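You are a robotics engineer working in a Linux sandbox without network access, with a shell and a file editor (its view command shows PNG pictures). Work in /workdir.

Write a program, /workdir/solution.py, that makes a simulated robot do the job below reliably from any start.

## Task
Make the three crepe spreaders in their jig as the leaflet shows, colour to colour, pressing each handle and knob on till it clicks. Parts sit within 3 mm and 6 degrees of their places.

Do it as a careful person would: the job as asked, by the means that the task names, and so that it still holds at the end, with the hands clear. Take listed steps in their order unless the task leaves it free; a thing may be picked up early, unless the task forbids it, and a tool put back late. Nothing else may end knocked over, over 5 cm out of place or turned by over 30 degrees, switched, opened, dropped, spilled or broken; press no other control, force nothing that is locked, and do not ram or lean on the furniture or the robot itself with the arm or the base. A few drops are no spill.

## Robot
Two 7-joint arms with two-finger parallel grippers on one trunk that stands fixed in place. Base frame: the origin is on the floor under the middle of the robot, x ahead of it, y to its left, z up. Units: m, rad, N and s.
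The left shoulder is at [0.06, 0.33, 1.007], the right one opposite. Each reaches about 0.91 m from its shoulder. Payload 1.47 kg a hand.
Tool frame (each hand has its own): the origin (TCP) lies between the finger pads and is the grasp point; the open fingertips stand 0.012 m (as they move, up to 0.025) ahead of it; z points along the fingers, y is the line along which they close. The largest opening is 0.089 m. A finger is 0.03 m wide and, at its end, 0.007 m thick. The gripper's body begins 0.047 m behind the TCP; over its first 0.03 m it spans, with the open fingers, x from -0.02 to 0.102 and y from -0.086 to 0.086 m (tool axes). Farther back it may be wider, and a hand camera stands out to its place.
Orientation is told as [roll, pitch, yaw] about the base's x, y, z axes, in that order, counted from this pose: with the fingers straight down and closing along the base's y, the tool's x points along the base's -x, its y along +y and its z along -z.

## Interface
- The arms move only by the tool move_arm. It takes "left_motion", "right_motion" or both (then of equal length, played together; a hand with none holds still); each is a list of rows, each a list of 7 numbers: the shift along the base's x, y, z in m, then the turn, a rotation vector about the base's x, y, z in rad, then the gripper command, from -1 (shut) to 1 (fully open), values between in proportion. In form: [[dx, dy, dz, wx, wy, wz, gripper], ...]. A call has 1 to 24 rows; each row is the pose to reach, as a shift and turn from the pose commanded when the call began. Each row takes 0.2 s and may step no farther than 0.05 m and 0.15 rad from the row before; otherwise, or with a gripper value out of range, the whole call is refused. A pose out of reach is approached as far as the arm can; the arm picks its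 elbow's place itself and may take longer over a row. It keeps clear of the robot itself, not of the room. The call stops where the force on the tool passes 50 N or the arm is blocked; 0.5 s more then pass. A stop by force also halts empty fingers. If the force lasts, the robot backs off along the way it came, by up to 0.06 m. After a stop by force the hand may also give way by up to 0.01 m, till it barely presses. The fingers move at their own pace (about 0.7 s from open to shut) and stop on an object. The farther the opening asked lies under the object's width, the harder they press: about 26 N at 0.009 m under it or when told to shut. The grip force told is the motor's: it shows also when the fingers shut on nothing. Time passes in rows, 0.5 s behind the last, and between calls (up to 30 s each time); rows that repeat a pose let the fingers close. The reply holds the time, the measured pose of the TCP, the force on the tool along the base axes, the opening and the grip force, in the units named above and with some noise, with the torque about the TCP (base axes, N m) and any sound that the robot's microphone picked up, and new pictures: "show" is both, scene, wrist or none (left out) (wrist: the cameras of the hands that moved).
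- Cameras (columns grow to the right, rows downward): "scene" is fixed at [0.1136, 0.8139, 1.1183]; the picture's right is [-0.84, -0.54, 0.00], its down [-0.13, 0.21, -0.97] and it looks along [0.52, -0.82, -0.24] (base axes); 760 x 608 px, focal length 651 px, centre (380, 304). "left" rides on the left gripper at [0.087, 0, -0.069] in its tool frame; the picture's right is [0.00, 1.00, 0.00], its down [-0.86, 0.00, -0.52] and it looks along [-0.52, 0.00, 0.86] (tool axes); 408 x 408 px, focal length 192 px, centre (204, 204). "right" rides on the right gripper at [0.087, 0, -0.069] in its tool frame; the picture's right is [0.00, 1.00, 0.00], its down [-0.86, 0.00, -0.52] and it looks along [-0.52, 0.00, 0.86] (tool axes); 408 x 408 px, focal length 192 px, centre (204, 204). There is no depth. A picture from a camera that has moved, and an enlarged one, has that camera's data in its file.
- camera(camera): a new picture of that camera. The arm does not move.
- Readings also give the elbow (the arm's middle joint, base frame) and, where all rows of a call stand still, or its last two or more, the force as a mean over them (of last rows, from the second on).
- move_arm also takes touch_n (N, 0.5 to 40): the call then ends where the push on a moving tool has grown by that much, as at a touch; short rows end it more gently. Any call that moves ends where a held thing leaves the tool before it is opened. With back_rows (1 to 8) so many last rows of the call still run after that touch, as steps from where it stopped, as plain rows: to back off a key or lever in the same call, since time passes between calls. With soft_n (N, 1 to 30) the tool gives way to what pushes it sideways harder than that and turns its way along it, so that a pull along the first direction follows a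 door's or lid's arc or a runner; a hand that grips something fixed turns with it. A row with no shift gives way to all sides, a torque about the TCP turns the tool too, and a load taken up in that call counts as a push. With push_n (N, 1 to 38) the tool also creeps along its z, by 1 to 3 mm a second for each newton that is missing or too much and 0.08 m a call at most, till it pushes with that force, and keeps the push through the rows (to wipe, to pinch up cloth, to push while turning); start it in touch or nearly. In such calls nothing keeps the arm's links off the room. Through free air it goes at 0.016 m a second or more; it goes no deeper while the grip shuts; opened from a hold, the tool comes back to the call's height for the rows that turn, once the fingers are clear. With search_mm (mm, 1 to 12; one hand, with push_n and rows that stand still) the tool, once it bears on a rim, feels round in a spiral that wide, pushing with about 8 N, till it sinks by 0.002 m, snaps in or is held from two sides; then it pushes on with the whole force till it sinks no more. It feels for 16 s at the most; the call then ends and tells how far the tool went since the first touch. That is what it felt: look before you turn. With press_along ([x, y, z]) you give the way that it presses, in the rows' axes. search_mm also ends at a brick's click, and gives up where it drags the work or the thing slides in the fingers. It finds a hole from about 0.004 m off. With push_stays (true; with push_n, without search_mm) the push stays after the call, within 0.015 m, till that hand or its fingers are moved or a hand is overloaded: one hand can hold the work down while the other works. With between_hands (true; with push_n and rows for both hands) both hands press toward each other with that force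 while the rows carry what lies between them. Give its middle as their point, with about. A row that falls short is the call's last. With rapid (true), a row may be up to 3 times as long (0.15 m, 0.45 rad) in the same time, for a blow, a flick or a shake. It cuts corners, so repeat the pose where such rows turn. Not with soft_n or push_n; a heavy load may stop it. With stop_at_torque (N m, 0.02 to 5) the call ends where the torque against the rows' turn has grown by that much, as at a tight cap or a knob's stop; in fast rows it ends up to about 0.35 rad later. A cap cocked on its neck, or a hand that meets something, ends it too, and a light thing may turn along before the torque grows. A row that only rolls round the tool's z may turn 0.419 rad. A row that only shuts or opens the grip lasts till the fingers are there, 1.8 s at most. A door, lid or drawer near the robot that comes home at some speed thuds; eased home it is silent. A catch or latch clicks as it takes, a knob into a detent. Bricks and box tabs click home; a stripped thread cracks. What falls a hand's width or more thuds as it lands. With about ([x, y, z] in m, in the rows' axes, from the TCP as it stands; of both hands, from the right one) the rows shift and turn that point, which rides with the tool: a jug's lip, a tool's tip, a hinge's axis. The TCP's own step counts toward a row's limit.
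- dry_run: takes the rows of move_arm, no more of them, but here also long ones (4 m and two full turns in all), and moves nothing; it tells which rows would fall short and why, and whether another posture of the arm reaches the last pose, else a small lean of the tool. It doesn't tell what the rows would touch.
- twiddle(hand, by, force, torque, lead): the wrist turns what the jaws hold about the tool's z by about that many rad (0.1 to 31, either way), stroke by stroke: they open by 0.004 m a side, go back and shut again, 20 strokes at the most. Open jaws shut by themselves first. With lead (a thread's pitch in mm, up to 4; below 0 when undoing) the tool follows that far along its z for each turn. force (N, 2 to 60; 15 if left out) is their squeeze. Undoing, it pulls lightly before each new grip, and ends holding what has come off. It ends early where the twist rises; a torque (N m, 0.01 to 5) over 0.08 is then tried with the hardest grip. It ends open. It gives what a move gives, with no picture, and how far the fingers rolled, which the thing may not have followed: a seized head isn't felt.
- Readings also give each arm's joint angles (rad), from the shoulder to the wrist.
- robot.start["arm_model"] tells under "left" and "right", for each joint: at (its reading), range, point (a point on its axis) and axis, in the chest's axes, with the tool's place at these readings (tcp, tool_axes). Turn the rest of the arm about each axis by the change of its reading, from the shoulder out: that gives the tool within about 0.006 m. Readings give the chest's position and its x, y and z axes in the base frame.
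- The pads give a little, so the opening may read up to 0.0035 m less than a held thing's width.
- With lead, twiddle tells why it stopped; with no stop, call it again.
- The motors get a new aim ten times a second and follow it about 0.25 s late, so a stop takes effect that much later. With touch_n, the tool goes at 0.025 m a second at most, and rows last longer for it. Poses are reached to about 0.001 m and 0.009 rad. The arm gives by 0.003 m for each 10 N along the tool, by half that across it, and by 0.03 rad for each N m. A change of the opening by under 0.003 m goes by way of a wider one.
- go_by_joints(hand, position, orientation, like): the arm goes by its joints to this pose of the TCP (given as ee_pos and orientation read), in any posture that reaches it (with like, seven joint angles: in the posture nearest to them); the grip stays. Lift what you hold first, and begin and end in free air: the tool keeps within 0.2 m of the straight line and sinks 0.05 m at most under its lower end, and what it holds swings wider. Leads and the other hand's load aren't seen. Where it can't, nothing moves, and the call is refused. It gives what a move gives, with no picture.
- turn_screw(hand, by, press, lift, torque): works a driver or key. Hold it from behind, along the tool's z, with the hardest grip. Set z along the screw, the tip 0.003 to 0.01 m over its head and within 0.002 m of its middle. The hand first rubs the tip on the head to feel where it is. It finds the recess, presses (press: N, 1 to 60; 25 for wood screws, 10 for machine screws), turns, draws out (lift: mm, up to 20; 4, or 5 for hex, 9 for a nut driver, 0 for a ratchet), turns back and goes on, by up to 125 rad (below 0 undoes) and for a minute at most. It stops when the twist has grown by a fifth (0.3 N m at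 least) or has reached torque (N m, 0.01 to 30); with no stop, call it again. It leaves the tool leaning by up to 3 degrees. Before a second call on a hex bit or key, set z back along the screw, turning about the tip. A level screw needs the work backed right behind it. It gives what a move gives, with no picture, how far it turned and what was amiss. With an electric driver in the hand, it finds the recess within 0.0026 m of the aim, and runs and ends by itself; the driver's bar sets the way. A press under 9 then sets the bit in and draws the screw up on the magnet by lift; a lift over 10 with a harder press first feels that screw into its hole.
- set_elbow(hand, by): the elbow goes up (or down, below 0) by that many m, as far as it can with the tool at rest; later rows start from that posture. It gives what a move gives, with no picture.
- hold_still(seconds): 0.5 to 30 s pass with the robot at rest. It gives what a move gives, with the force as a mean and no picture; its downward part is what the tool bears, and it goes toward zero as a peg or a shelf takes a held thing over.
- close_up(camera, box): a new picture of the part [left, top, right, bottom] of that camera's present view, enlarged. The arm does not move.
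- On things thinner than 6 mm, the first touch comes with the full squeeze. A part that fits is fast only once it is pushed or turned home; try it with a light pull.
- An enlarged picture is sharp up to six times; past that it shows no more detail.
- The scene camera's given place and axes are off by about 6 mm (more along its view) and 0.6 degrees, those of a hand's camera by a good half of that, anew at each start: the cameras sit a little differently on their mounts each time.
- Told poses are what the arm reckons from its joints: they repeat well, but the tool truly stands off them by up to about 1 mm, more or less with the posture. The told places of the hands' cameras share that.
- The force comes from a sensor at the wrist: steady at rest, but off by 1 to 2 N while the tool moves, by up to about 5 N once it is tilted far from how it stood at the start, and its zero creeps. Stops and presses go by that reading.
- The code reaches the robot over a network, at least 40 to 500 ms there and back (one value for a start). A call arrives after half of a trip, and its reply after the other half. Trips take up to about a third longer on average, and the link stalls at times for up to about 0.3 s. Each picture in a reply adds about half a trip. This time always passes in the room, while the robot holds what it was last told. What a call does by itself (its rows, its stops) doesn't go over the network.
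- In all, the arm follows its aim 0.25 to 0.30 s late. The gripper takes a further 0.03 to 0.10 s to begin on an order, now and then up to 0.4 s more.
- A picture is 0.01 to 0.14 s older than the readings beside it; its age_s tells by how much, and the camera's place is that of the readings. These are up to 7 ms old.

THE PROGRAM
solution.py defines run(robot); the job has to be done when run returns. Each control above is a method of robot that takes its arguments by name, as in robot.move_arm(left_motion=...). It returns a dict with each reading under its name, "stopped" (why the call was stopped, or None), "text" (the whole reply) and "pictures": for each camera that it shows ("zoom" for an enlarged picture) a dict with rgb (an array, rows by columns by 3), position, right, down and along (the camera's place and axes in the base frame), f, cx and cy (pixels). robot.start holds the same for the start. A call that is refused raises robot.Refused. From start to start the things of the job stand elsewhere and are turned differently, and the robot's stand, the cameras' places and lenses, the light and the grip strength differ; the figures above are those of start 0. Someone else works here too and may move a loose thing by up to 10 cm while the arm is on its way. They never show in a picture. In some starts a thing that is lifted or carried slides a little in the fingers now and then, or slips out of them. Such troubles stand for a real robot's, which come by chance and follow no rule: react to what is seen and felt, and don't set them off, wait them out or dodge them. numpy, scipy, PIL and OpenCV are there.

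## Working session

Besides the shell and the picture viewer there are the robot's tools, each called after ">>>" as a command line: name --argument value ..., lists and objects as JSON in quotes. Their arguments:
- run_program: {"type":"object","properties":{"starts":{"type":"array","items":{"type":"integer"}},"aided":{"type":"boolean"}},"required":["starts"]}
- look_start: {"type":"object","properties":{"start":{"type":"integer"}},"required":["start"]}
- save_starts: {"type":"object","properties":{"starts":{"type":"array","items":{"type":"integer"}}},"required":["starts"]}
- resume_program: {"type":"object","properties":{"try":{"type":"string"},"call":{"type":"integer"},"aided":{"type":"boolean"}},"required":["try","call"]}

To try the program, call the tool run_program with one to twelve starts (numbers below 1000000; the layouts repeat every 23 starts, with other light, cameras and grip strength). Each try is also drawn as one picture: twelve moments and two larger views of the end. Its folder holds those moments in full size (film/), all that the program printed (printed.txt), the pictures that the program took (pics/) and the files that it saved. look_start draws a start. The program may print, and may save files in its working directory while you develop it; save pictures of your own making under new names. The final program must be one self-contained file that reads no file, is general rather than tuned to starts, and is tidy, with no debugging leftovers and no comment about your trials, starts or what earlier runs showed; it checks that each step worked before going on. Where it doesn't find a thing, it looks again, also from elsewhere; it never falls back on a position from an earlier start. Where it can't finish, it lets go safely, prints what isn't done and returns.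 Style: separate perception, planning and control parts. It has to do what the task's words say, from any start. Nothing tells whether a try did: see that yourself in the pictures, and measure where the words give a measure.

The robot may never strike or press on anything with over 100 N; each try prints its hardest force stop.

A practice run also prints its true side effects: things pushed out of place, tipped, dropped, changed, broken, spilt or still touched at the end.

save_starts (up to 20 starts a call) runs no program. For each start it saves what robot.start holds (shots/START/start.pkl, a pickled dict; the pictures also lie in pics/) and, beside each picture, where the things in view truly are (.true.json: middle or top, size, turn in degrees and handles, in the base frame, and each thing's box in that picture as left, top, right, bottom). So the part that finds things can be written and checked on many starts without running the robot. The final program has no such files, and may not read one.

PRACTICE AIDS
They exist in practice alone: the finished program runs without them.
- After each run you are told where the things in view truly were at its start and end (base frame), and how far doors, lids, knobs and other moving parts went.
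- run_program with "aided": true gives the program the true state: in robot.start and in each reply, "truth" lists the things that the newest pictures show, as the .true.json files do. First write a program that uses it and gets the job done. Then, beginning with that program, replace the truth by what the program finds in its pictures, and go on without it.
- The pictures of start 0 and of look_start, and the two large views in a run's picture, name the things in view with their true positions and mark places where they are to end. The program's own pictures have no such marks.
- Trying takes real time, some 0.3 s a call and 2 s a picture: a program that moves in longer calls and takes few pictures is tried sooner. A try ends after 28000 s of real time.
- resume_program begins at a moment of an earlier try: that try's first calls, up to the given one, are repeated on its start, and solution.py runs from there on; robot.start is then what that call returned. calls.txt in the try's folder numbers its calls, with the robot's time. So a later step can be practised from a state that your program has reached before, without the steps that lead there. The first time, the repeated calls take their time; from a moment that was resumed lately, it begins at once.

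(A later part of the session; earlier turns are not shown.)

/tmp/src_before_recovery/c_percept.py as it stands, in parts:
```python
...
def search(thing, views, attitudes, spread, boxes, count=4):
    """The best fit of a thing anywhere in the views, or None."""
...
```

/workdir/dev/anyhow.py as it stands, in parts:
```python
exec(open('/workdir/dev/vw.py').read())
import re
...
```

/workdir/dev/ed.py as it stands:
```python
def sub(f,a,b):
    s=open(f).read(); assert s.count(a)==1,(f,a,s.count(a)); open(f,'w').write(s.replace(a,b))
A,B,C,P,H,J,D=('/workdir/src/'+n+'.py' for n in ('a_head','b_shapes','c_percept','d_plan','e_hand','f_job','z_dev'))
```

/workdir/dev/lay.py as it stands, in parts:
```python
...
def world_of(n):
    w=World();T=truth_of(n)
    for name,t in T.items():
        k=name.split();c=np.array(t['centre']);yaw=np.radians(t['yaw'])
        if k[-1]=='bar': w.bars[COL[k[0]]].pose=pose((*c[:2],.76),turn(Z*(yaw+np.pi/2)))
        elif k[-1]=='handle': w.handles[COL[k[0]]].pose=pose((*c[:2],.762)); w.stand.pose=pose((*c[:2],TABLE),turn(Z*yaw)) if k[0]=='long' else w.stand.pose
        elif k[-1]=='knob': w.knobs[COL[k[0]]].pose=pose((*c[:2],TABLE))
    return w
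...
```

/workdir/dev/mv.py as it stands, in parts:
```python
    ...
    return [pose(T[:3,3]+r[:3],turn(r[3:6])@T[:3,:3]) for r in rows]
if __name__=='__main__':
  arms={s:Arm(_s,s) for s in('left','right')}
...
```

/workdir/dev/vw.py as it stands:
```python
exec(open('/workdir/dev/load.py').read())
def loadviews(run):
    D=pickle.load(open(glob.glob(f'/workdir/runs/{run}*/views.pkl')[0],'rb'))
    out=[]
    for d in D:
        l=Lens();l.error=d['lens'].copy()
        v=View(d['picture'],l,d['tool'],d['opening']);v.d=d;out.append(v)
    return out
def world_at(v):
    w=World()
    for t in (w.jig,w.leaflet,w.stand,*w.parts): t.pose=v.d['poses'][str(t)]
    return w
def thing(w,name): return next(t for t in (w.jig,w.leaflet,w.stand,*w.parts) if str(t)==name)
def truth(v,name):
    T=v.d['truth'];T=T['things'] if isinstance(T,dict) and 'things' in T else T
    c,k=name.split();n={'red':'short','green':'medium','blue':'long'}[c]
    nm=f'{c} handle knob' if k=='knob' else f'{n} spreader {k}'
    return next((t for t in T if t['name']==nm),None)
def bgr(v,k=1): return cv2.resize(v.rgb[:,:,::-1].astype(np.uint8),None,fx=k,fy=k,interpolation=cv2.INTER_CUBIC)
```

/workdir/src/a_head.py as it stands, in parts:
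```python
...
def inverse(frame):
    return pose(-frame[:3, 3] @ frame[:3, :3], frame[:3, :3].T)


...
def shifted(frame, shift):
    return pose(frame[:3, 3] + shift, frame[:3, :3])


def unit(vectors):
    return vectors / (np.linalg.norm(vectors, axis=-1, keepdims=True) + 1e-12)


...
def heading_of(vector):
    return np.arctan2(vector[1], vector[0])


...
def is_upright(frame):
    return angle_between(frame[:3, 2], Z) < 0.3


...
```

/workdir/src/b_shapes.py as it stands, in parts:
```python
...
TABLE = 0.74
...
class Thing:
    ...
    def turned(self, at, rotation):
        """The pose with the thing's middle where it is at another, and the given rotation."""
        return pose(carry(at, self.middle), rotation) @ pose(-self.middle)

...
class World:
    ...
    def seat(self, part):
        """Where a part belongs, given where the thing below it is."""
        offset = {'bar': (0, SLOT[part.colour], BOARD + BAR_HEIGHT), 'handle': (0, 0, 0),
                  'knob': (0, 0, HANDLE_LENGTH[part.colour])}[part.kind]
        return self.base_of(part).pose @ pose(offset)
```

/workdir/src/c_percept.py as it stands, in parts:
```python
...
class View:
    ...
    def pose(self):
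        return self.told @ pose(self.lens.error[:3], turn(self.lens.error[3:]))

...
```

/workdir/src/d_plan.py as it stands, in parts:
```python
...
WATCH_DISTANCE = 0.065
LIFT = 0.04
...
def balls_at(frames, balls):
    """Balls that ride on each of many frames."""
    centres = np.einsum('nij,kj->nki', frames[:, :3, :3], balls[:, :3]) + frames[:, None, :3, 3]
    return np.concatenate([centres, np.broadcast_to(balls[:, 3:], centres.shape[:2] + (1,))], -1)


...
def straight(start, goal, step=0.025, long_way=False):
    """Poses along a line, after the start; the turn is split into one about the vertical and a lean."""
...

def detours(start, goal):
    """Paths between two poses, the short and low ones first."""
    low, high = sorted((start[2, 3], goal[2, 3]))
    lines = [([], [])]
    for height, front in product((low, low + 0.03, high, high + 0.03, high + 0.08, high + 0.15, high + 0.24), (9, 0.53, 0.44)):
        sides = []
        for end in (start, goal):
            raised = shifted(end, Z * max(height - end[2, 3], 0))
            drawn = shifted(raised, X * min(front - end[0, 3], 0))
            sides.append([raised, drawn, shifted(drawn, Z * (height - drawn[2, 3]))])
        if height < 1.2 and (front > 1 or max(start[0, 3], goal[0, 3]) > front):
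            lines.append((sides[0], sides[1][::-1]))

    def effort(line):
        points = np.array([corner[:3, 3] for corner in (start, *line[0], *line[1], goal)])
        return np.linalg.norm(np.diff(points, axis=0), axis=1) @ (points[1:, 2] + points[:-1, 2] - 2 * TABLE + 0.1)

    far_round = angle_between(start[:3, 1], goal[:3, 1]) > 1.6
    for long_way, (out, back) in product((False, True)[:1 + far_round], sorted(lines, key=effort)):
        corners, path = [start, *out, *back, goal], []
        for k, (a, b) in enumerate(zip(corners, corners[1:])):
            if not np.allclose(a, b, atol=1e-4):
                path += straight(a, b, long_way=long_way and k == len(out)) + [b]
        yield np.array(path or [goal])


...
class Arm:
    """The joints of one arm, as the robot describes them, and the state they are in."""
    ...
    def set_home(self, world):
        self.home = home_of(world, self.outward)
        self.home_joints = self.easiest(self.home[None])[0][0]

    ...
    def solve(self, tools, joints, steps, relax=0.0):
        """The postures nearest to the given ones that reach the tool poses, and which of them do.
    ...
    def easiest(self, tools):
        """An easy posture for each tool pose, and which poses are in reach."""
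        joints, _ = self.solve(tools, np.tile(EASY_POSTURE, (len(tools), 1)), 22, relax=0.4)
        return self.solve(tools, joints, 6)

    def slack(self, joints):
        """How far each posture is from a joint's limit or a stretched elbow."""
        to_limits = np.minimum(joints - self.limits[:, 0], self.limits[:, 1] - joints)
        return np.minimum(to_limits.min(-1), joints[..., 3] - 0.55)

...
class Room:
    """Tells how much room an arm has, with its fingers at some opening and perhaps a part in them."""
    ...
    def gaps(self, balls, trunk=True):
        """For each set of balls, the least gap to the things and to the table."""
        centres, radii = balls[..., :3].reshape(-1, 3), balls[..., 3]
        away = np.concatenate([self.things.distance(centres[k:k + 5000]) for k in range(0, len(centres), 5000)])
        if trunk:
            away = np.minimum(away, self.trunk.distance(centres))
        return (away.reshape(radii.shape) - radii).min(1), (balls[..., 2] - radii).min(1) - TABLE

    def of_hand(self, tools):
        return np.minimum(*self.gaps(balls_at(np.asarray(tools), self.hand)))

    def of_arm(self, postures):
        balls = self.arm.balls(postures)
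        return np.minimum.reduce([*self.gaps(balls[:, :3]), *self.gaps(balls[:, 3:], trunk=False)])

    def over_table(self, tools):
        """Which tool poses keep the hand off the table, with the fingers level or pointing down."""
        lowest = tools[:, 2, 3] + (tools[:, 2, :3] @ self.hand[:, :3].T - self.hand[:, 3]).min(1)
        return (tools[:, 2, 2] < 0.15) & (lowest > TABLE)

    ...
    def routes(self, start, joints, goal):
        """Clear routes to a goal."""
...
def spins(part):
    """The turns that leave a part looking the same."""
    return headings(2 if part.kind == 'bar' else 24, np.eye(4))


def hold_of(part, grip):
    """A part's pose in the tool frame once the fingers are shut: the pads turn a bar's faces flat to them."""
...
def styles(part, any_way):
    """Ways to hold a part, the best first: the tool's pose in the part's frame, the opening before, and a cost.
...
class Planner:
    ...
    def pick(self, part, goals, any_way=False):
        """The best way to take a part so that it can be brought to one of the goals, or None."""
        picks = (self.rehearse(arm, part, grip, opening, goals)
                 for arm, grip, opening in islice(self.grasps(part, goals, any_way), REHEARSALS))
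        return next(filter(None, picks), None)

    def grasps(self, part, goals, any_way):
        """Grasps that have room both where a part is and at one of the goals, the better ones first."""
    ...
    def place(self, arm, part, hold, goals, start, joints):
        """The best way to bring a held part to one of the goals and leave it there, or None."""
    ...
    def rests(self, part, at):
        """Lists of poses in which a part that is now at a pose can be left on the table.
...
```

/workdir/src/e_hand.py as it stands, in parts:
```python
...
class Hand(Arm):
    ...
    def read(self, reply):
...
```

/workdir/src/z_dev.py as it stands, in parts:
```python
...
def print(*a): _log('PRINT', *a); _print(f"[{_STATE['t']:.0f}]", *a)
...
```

View /tmp/sh.png

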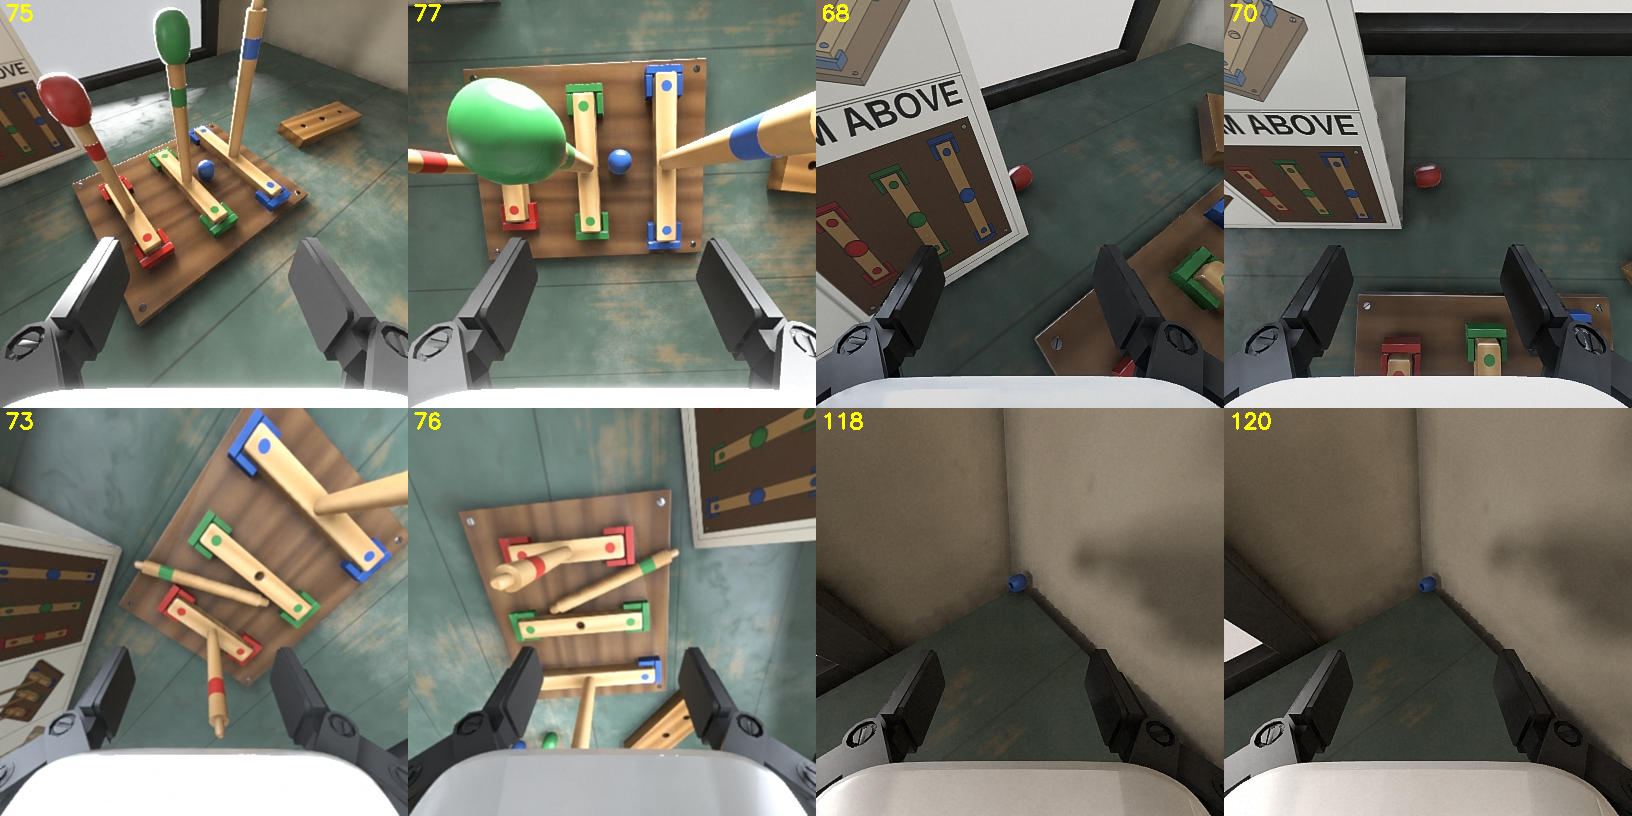

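```bash
cd /workdir; cat > dev/falls.py <<'EOF'
import glob,re,sys,numpy as np
rows=[]
for f in sorted(glob.glob('/workdir/runs/0[01]*/log.txt')):
    L=open(f).read().split('\n')
    for i,l in enumerate(L):
        m=re.search(r'PRINT (\w+ %s): it slipped out'%sys.argv[1],l)
        if not m: continue
        p=next(np.array(eval(re.search(r' p=(\[.*?\])',x).group(1))) for x in L[i::-1] if '#' in x[:14] and ' p=' in x)
        forced=any('DROP' in x for x in L[i-4:i])
        c=next((re.search(r'TRUE c=(\[.*?\]) tilt=(\d+)',x) for x in L[i:] if m.group(1) in x and 'TRUE c' in x),None)
        if c:
            q=np.array(eval(c.group(1))); rows.append((p[2]-.755,f.split('/')[-2],'forced' if forced else 'natural',p[:2].round(2),q,int(c.group(2)),round(float(np.linalg.norm(q[:2]-p[:2])),3)))
        else: rows.append((p[2]-.755,f.split('/')[-2],'forced' if forced else 'natural',p[:2].round(2),None))
for r in sorted(rows,key=lambda r:r[0]): print(f'{r[0]:.3f}',*r[1:])
EOF
python3 dev/falls.py knob; grep -A3 "BRING" runs/018_start99/log.txt | grep '#' | sed -e 's/  */ /g' | cut -c1-100 | grep -v LOOK | tail -4
```

```text
0.054 018_start91 natural [ 0.84 -0.17] [ 0.839 -0.173  0.755] 0 0.001
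0.054 016_start75 forced [ 0.44 -0.37] [ 0.292 -0.311  0.753] 97 0.158
0.054 013_start42 natural [0.44 0.06] [ 0.5   -0.006  0.753] 92 0.089
0.055 011_start34 natural [ 0.56 -0.21] [ 0.567 -0.212  0.755] 0 0.003
0.079 016_start70 forced [ 0.72 -0.51] [ 0.725 -0.513  0.755] 0 0.002
0.084 018_start95 forced [0.53 0.02] [0.474 0.126 0.753] 97 0.118
0.106 018_start91 forced [0.53 0.07] [0.537 0.291 0.753] 97 0.219
0.124 016_start73 forced [ 0.6  -0.16] [ 0.708 -0.164  0.753] 97 0.107
0.153 018_start95 forced [ 0.61 -0.15] [ 0.611 -0.146  0.755] 0 0.003
0.187 013_start43 natural [0.53 0.06] [0.556 0.335 0.753] 97 0.278
0.194 018_start98 forced [0.6  0.05] [0.603 0.052 0.767] 0 0.004
0.194 016_start78 natural [ 0.5  -0.28] [ 0.344 -0.037  0.753] 97 0.294
0.195 018_start96 forced [0.53 0.07] [0.884 0.085 0.753] 97 0.354
0.199 014_start46 natural [ 0.45 -0.06] [ 0.416 -0.098  0.753] 97 0.046
0.214 018_start94 forced [0.53 0.02] [0.531 0.014 0.767] 0 0.002
0.215 016_start69 forced [ 0.53 -0.16] [ 0.059 -0.23   0.755] 0 0.476
0.216 016_start79 forced [ 0.57 -0.37] [ 0.578 -0.368  0.755] 0 0.004
0.217 014_start46 natural [ 0.53 -0.2 ] [ 0.508 -0.165  0.753] 97 0.037
0.233 011_start31 natural [0.64 0.03] [0.587 0.016 0.765] 89 0.054
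0.234 018_start89 forced [ 0.55 -0.18] [ 0.458 -0.432  0.755] 0 0.273
0.234 018_start92 forced [ 0.64 -0.1 ] [ 0.643 -0.11   0.767] 0 0.005
0.236 014_start46 natural [ 0.6  -0.11] [ 0.472 -0.284  0.755] 0 0.214
0.244 011_start33 natural [ 0.63 -0.03] [ 0.379 -0.105  0.753] 90 0.262
0.244 011_start33 natural [ 0.71 -0.36] [ 0.735 -0.39   0.754] 149 0.041
0.246 016_start68 forced [0.61 0.04] [0.697 0.062 0.765] 90 0.088
0.264 016_start70 natural [ 0.71 -0.46] [ 0.805 -0.501  0.753] 97 0.105
0.265 018_start98 natural [ 0.67 -0.2 ] [ 1.046 -0.675  0.753] 97 0.604
[ 442.2] #227 r J p=[0.4971, -0.0156, 0.8382] w=0.0256 F=[-0.9, -1.4, 0.5] q=[ 0.71 0.39 0.13 2.5 0.
[ 492.0] #258 r 24 [-178.5 290.7 30. ] p=[0.5299, -0.118, 0.838] w=0.0252 F=[-0.5, -0.9, 0.4] q=[ 0.
[ 496.1] #259 r 17 [ 67. 96.7 151. ] p=[0.5971, -0.0216, 0.9898] w=0.0252 F=[-0.6, -0.7, 0.2] q=[ 0.
[ 497.0] #260 r 1 [0. 0. 0.] {'show': 'wrist'} p=[0.5971, -0.0216, 0.9898] w=0.0252 F=[-0.5, -0.7, 0
```

```bash
cd /workdir; cat > dev/why.py <<'EOF'
exec(open('/workdir/dev/vw.py').read())
# why.py RUN VIEW 'colour kind' x y z [zx zy zz]
V=loadviews(sys.argv[1]);v=V[int(sys.argv[2])];w=world_at(v);part=thing(w,sys.argv[3])
arms=[Arm(_s,a) for a in('left','right')]
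for a in arms: a.set_home(w); a.tool,a.joints=a.home,a.home_joints
P=Planner(w,arms)
print(part.pose[:3,3],part.pose[:3,2],'leaflet',w.leaflet.pose[:3,3],heading_of(w.leaflet.pose[:3,0]),'jig',w.jig.pose[:3,3])
def ht(T):
    f=np.cross(Z,T[:3,1]); return np.round([heading_of(f),np.arctan2(T[:3,2]@unit(f),-T[2,2]),T[2,1]],2)
def report():
    S=styles(part,True);turns=spins(part)
    for arm in arms:
        tools=np.array([part.pose@t@s.grip for s in S for t in turns]);ops=np.repeat([s.opening for s in S],len(turns))
        gap=np.full(len(tools),-1.);hgt=gap.copy()
        for o in set(ops):
            R=Room(w,arm,o,[part]);k=np.flatnonzero((ops==o)&R.over_table(tools))
            for j in range(0,len(k),2000): gap[k[j:j+2000]],hgt[k[j:j+2000]]=R.gaps(balls_at(tools[k[j:j+2000]],R.hand))
        k=np.argsort(-gap)[:1500];q,ok=arm.easiest(tools[k]);sl=arm.slack(q);rm=R.of_arm(q)
        print(arm.side,len(tools),'free',(gap>0).sum(),'free&reach',((gap[k]>0)&ok).sum(),'&slack',((gap[k]>0)&ok&(sl>.08)).sum(),'&armroom',((gap[k]>0)&ok&(sl>.08)&(rm>0)).sum())
        good=ok&(sl>.08)&(rm>0)
        for j in np.flatnonzero(good)[:4]: print('   gap %.4f'%gap[k[j]],ht(tools[k[j]]),'op',round(ops[k[j]],3),'slack %.2f arm %.3f'%(sl[j],rm[j]),tools[k[j]][:3,3])
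        for j in np.flatnonzero((gap[k]>0)&~good)[:3]: print('   BAD gap %.4f'%gap[k[j]],ht(tools[k[j]]),ok[j],'slack %.2f arm %.3f'%(sl[j],rm[j]))
if __name__=='__main__':
    report()
    if part.kind=='knob' and not is_upright(part.pose):
        part.pose=part.turned(part.pose,np.eye(3));print('ball');report()
EOF
export OMP_NUM_THREADS=1 OPENBLAS_NUM_THREADS=1; (timeout 280 python3 dev/why.py 018_start92 80 'blue knob'; timeout 280 python3 dev/why.py 018_start97 75 'green handle') > /tmp/a.txt 2>&1 & timeout 500 python3 dev/why.py 018_start96 73 'red knob'; wait; cat /tmp/a.txt
```

```text
[0.8843 0.0864 0.7386] [0. 0. 1.] leaflet [0.826 0.333 0.74 ] -0.02000000000000016 jig [0.6409 0.0257 0.7399]
left 15120 free 907 free&reach 0 &slack 0 &armroom 0
   BAD gap 0.0240 [1.57 1.1  0.15] False slack -0.12 arm -0.044
   BAD gap 0.0233 [1.57 1.1  0.  ] False slack -0.19 arm -0.042
   BAD gap 0.0230 [1.57 1.12 0.3 ] False slack -0.04 arm -0.050
right 15120 free 907 free&reach 0 &slack 0 &armroom 0
   BAD gap 0.0240 [1.57 1.1  0.15] False slack 0.12 arm 0.024
   BAD gap 0.0233 [1.57 1.1  0.  ] False slack 0.07 arm 0.043
   BAD gap 0.0230 [1.57 1.12 0.3 ] False slack -0.38 arm 0.025
[ 0.6436 -0.109   0.7512] [0. 0. 1.] leaflet [0.828 0.22  0.74 ] 0.019999999999999844 jig [ 0.6422 -0.0749  0.7402]
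left 15120 free 18 free&reach 6 &slack 6 &armroom 6
   gap 0.0016 [-1.57 -0.11 -0.43] op 0.034 slack 0.73 arm 0.069 [ 0.6324 -0.11    0.7889]
   gap 0.0016 [1.57 0.11 0.43] op 0.034 slack 0.64 arm 0.069 [ 0.6324 -0.11    0.7889]
   gap 0.0014 [1.57 0.11 0.43] op 0.046 slack 0.64 arm 0.069 [ 0.6324 -0.11    0.7889]
   gap 0.0014 [-1.57 -0.11 -0.43] op 0.046 slack 0.73 arm 0.069 [ 0.6324 -0.11    0.7889]
   BAD gap 0.0031 [-1.57 -0.11  0.43] False slack 0.04 arm 0.011
   BAD gap 0.0031 [ 1.57  0.11 -0.43] False slack -0.21 arm 0.013
   BAD gap 0.0016 [ 1.57  0.11 -0.43] False slack -0.21 arm 0.013
right 15120 free 18 free&reach 6 &slack 6 &armroom 6
   gap 0.0016 [-1.57 -0.11 -0.43] op 0.034 slack 1.11 arm 0.069 [ 0.6324 -0.11    0.7889]
   gap 0.0016 [1.57 0.11 0.43] op 0.034 slack 1.11 arm 0.069 [ 0.6324 -0.11    0.7889]
   gap 0.0014 [1.57 0.11 0.43] op 0.046 slack 1.11 arm 0.069 [ 0.6324 -0.11    0.7889]
   gap 0.0014 [-1.57 -0.11 -0.43] op 0.046 slack 1.11 arm 0.069 [ 0.6324 -0.11    0.7889]
   BAD gap 0.0031 [-1.57 -0.11  0.43] False slack -0.27 arm 0.026
   BAD gap 0.0031 [ 1.57  0.11 -0.43] False slack -0.38 arm 0.024
   BAD gap 0.0016 [ 1.57  0.11 -0.43] False slack -0.38 arm 0.024
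[0.6176 0.0959 0.762 ] [0.9364 0.351  0.0021] leaflet [0.754 0.357 0.74 ] 0.1599999999999998 jig [0.6399 0.0754 0.7379]
left 10752 free 15 free&reach 4 &slack 4 &armroom 4
   gap 0.0011 [ 0.36 -0.29  0.04] op 0.023 slack 0.34 arm 0.068 [0.6774 0.1193 0.7831]
   gap 0.0011 [-2.78  0.29 -0.04] op 0.023 slack 0.34 arm 0.069 [0.6774 0.1193 0.7831]
   gap 0.0006 [ 0.36 -0.29  0.04] op 0.023 slack 0.35 arm 0.066 [0.6769 0.119  0.7812]
   gap 0.0006 [-2.78  0.29 -0.04] op 0.023 slack 0.35 arm 0.067 [0.6769 0.119  0.7812]
   BAD gap 0.0013 [-2.78  0.3   0.22] False slack -0.20 arm 0.068
   BAD gap 0.0011 [ 0.36 -0.3  -0.22] False slack 0.07 arm 0.074
   BAD gap 0.0011 [-2.78  0.3   0.22] False slack -0.04 arm 0.075
right 10752 free 15 free&reach 0 &slack 0 &armroom 0
   gap -0.0023 [0.36 0.87 0.04] op 0.023 slack 1.02 arm 0.066 [0.6559 0.1109 0.7762]
   gap -0.0024 [-2.78 -0.59  0.22] op 0.023 slack 0.19 arm 0.035 [0.662  0.1083 0.78  ]
   gap -0.0024 [ 0.36  0.59 -0.22] op 0.023 slack 1.00 arm 0.035 [0.662  0.1083 0.78  ]
   gap -0.0031 [0.36 0.87 0.04] op 0.035 slack 1.02 arm 0.066 [0.6559 0.1109 0.7762]
   BAD gap 0.0013 [-2.78  0.3   0.22] False slack -0.10 arm 0.027
   BAD gap 0.0011 [ 0.36 -0.29  0.04] False slack -0.01 arm 0.035
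   BAD gap 0.0011 [-2.78  0.29 -0.04] False slack -0.34 arm 0.040
```

```bash
cd /workdir; cat > /tmp/w2.py <<'EOF'
import sys
__name__='x'
exec(open('/workdir/dev/why.py').read())
goals=next(P.rests(part,part.pose));n=0
for arm,grip,opening in P.grasps(part,goals,True):
    tool=part.pose@grip;q=arm.easiest(tool[None])[0][0];R=Room(w,arm,opening,[part]);S=Room(w,arm,part.width,[part],part,hold_of(part,grip))
    out=[arm.side,ht(tool),round(opening,3)]
    for way in (Z,-tool[:3,2],unit(Z-tool[:3,2]),unit(Z-X*.5),unit(Z-X),unit(.3*Z-X)):
        path=straight(tool,shifted(tool,way*WATCH_DISTANCE),.01)
        out.append((R.of_hand(path)*1000).round().astype(int).tolist())
    print(*out,flush=True)
EOF
export OMP_NUM_THREADS=1 OPENBLAS_NUM_THREADS=1; timeout 280 python3 /tmp/w2.py 018_start92 80 'blue knob' | cut -c1-260
```

```text
[ 0.6436 -0.109   0.7512] [0. 0. 1.] leaflet [0.828 0.22  0.74 ] 0.019999999999999844 jig [ 0.6422 -0.0749  0.7402]
left [-1.57 -0.11 -0.43] 0.046 [2, 2, 0, 0, 0, -1, -1] [4, 3, 2, 2, 3, 4, 7] [3, 4, 3, 3, 2, 1, 2] [3, 3, 3, 5, 4, 3, 5] [3, 4, 6, 10, 10, 12, 16] [3, 5, -1, 1, 3, 6, 10]
left [1.57 0.11 0.43] 0.046 [2, 2, 0, 0, 0, -1, -1] [4, 3, 2, 2, 3, 4, 7] [3, 4, 3, 3, 2, 1, 2] [3, 3, 3, 5, 4, 3, 5] [3, 4, 6, 10, 10, 12, 16] [3, 5, -1, 1, 3, 6, 10]
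right [1.57 0.11 0.43] 0.046 [2, 2, 0, 0, 0, -1, -1] [4, 3, 2, 2, 3, 4, 7] [3, 4, 3, 3, 2, 1, 2] [3, 3, 3, 5, 4, 3, 5] [3, 4, 6, 10, 10, 12, 16] [3, 5, -1, 1, 3, 6, 10]
right [-1.57 -0.11 -0.43] 0.046 [2, 2, 0, 0, 0, -1, -1] [4, 3, 2, 2, 3, 4, 7] [3, 4, 3, 3, 2, 1, 2] [3, 3, 3, 5, 4, 3, 5] [3, 4, 6, 10, 10, 12, 16] [3, 5, -1, 1, 3, 6, 10]
left [-1.57 -0.11 -0.43] 0.034 [2, 2, 0, 0, 0, -1, -1] [4, 3, 2, 2, 3, 4, 7] [3, 4, 3, 3, 2, 1, 2] [3, 3, 3, 5, 4, 3, 5] [3, 4, 6, 10, 11, 14, 18] [3, 5, 5, 2, 5, 7, 10]
left [-1.57 -0.11 -0.43] 0.034 [1, 1, 0, -1, -1, -2, -2] [3, 3, 2, 2, 3, 4, 6] [2, 3, 3, 3, 2, 1, 2] [3, 3, 3, 4, 4, 2, 5] [3, 3, 5, 9, 10, 14, 18] [3, 4, 5, 0, 3, 6, 8]
left [1.57 0.11 0.43] 0.034 [2, 2, 0, 0, 0, -1, -1] [4, 3, 2, 2, 3, 4, 7] [3, 4, 3, 3, 2, 1, 2] [3, 3, 3, 5, 4, 3, 5] [3, 4, 6, 10, 11, 14, 18] [3, 5, 5, 2, 5, 7, 10]
left [1.57 0.11 0.43] 0.034 [1, 1, 0, -1, -1, -2, -2] [3, 3, 2, 2, 3, 4, 6] [2, 3, 3, 3, 2, 1, 2] [3, 3, 3, 4, 4, 2, 5] [3, 3, 5, 9, 10, 14, 18] [3, 4, 5, 0, 3, 6, 8]
right [1.57 0.11 0.43] 0.034 [2, 2, 0, 0, 0, -1, -1] [4, 3, 2, 2, 3, 4, 7] [3, 4, 3, 3, 2, 1, 2] [3, 3, 3, 5, 4, 3, 5] [3, 4, 6, 10, 11, 14, 18] [3, 5, 5, 2, 5, 7, 10]
```

```bash
cd /workdir; cat > dev/pl4.py <<'EOF'
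import sys
__name__='x'
exec(open('/workdir/dev/lay.py').read())
JY={0:-.074,1:-.074,2:-.025,3:.077,4:.026,5:.08,6:-.074,7:.026,8:.075,9:.026,10:.075,11:.026,12:.127,13:.08,14:.026,15:-.074,16:-.074,17:.125,18:.026,19:.026,20:-.074,21:.077,22:.026}
def setup(n):
    s=pickle.load(open(f'/workdir/shots/{n}/start.pkl','rb'));w=world_of(n)
    w.jig.pose=pose((.64,JY[n],TABLE));w.leaflet.pose=pose((.792,JY[n]+.366,TABLE))
    arms=[Arm(s,a) for a in('left','right')]
    for a in arms: a.set_home(w); a.tool,a.joints=a.home,a.home_joints
    return w,Planner(w,arms)
tot=[];t0=time.time()
for n in range(int(sys.argv[1]),int(sys.argv[2])):
    w,P=setup(n);out=[]
    for p in w.parts[:6]: p.pose=w.seat(p)
    for part in w.parts[6:]:
        p=P.pick(part,[w.seat(part)])
        if p is None: out.append('none');part.pose=w.seat(part);continue
        tool=part.pose@p.grip;hold=inverse(p.grip);up=shifted(tool,Z*LIFT);q=p.arm.solve(up[None],p.arm.easiest(tool[None])[0],10)[0][0]
        pl=P.place(p.arm,part,hold,[w.seat(part)],up,q)
        r=next(Room(w,p.arm,part.width,[part],part,hold).routes(up,q,pl.watch))
        pts=np.vstack([up[:3,3],r.path[:,:3,3]]);L=np.linalg.norm(np.diff(pts,axis=0),axis=1);h=pts[1:,2]-.769
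        tot.append((L.sum(),L@h,L[h>.12].sum(),len(L),(h>.12).sum()));out.append('%.2f/%.2f/%.2f'%(L.sum(),L[h>.12].sum(),h.max()));part.pose=w.seat(part)
    print(n,*out,flush=True)
print(np.mean(tot,0),time.time()-t0)
EOF
export OMP_NUM_THREADS=1 OPENBLAS_NUM_THREADS=1; timeout 280 python3 dev/pl4.py 0 12 > /tmp/a.txt 2>&1 & timeout 280 python3 dev/pl4.py 12 23; wait; cat /tmp/a.txt
```

```text
12 0.52/0.45/0.21 0.49/0.16/0.20 0.60/0.31/0.22
13 0.47/0.14/0.18 0.70/0.63/0.28 0.63/0.18/0.22
14 0.26/0.12/0.18 0.70/0.15/0.20 0.66/0.17/0.22
15 0.66/0.13/0.18 0.53/0.16/0.20 0.78/0.18/0.22
16 0.48/0.41/0.21 0.74/0.29/0.20 0.29/0.17/0.22
17 0.64/0.14/0.18 0.37/0.17/0.20 0.73/0.18/0.22
18 0.69/0.13/0.18 0.63/0.15/0.20 0.55/0.48/0.25
19 0.60/0.13/0.18 0.78/0.15/0.20 0.43/0.36/0.25
20 0.45/0.16/0.18 0.74/0.16/0.20 0.76/0.16/0.22
21 0.82/0.13/0.18 0.64/0.29/0.20 0.63/0.18/0.22
22 0.68/0.18/0.18 0.78/0.16/0.20 0.70/0.18/0.22
[ 0.6109  0.071   0.2157 31.     11.7576] 56.527955532073975
0 0.56/0.12/0.18 0.83/0.16/0.20 0.50/0.31/0.22
1 0.95/0.88/0.18 0.81/0.16/0.20 0.84/0.18/0.22
2 0.56/0.13/0.18 0.64/0.57/0.23 0.63/0.20/0.22
3 0.49/0.14/0.18 0.54/0.16/0.20 0.61/0.18/0.22
4 0.51/0.16/0.18 0.77/0.15/0.20 0.36/0.18/0.22
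5 1.14/0.22/0.18 0.52/0.16/0.20 0.47/0.18/0.22
6 0.61/0.12/0.18 0.68/0.16/0.20 0.41/0.34/0.25
7 0.51/0.13/0.18 0.30/0.24/0.20 0.81/0.17/0.22
8 0.65/0.16/0.18 0.38/0.31/0.23 0.55/0.27/0.22
9 0.71/0.14/0.18 0.33/0.27/0.20 0.41/0.34/0.25
10 0.91/0.13/0.18 0.82/0.75/0.28 0.64/0.31/0.22
11 0.59/0.13/0.18 0.65/0.15/0.20 0.69/0.18/0.22
[ 0.6216  0.0747  0.2354 31.5833 12.6667] 148.01061630249023
```

```bash
cd /workdir; cat > /tmp/e2.py <<'EOF'
exec(open('/workdir/dev/ed.py').read())
s=open(P).read()
a=s.index('def detours(');b=s.index('    def effort(line):')
s=s[:a]+'''def detours(start, goal):
    """Paths between two poses, the short and low ones first."""
    low, high = sorted((start[2, 3], goal[2, 3]))

    def climb(end, height, draw):
        """The corners on the way from an end to a height, with a level shift at the higher of the two."""
        raised = shifted(end, Z * max(height - end[2, 3], 0))
        return [raised, shifted(raised, draw), shifted(end, draw + Z * (height - end[2, 3]))]

    def to_front(end, front):
        return X * min(front - end[0, 3], 0)

    lines = [([], [])]
    heights = (low, low + 0.03, *(high + more for more in (0, 0.03, 0.08, 0.15, 0.24)))
    for height, front in product(heights, (9, 0.53, 0.44)):
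        if height < 1.2 and (front > 1 or max(start[0, 3], goal[0, 3]) > front):
            lines.append(tuple(climb(end, height, to_front(end, front)) for end in (start, goal)))
    level = (start - goal)[:3, 3] * (1, 1, 0)
    if goal[2, 3] > low + 0.08 and np.linalg.norm(level) > 0.15:
        draws = [to_front(goal, 0.53), *(unit(level) * reach for reach in (0.08, 0.15, 0.22))]
        lines += [(climb(start, height, 0 * X), climb(goal, height, draw))
                  for height, draw in product((low, low + 0.03, low + 0.07), draws)]
    lines = [(out, back[::-1]) for out, back in lines]

'''+s[b:]
open(P,'w').write(s)
EOF
python3 /tmp/e2.py; export OMP_NUM_THREADS=1 OPENBLAS_NUM_THREADS=1; timeout 280 python3 dev/pl4.py 0 12 > /tmp/a.txt 2>&1 & timeout 280 python3 dev/pl4.py 12 23; wait; cat /tmp/a.txt
```

```text
12 0.52/0.45/0.21 0.49/0.16/0.20 0.60/0.31/0.22
13 0.44/0.15/0.18 0.62/0.16/0.20 0.63/0.18/0.22
14 0.26/0.12/0.18 0.70/0.15/0.20 0.66/0.17/0.22
15 0.66/0.13/0.18 0.53/0.16/0.20 0.78/0.18/0.22
16 0.48/0.41/0.21 0.74/0.29/0.20 0.29/0.17/0.22
17 0.64/0.14/0.18 0.37/0.17/0.20 0.73/0.18/0.22
18 0.69/0.13/0.18 0.60/0.15/0.20 0.55/0.48/0.25
19 0.60/0.13/0.18 0.72/0.15/0.20 0.43/0.36/0.25
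20 0.45/0.16/0.18 0.74/0.16/0.20 0.76/0.16/0.22
21 0.82/0.13/0.18 0.64/0.29/0.20 0.63/0.18/0.22
22 0.68/0.18/0.18 0.78/0.16/0.20 0.63/0.18/0.22
[ 0.6022  0.0678  0.2014 30.4545 11.1212] 89.39700198173523
0 0.56/0.12/0.18 0.83/0.16/0.20 0.50/0.31/0.22
1 0.95/0.88/0.18 0.81/0.16/0.20 0.84/0.18/0.22
2 0.56/0.13/0.18 0.64/0.57/0.23 0.63/0.20/0.22
3 0.45/0.15/0.18 0.54/0.16/0.20 0.61/0.18/0.22
4 0.51/0.16/0.18 0.77/0.15/0.20 0.33/0.19/0.22
5 1.14/0.22/0.18 0.51/0.16/0.20 0.47/0.18/0.22
6 0.61/0.12/0.18 0.68/0.16/0.20 0.41/0.34/0.25
7 0.50/0.13/0.18 0.30/0.24/0.20 0.81/0.17/0.22
8 0.61/0.29/0.18 0.38/0.31/0.23 0.41/0.19/0.22
9 0.72/0.29/0.18 0.33/0.27/0.20 0.41/0.34/0.25
10 0.91/0.13/0.18 0.82/0.75/0.28 0.64/0.31/0.22
11 0.59/0.13/0.18 0.65/0.15/0.20 0.69/0.18/0.22
[ 0.6144  0.0749  0.2412 31.2778 12.8889] 169.2832944393158
```

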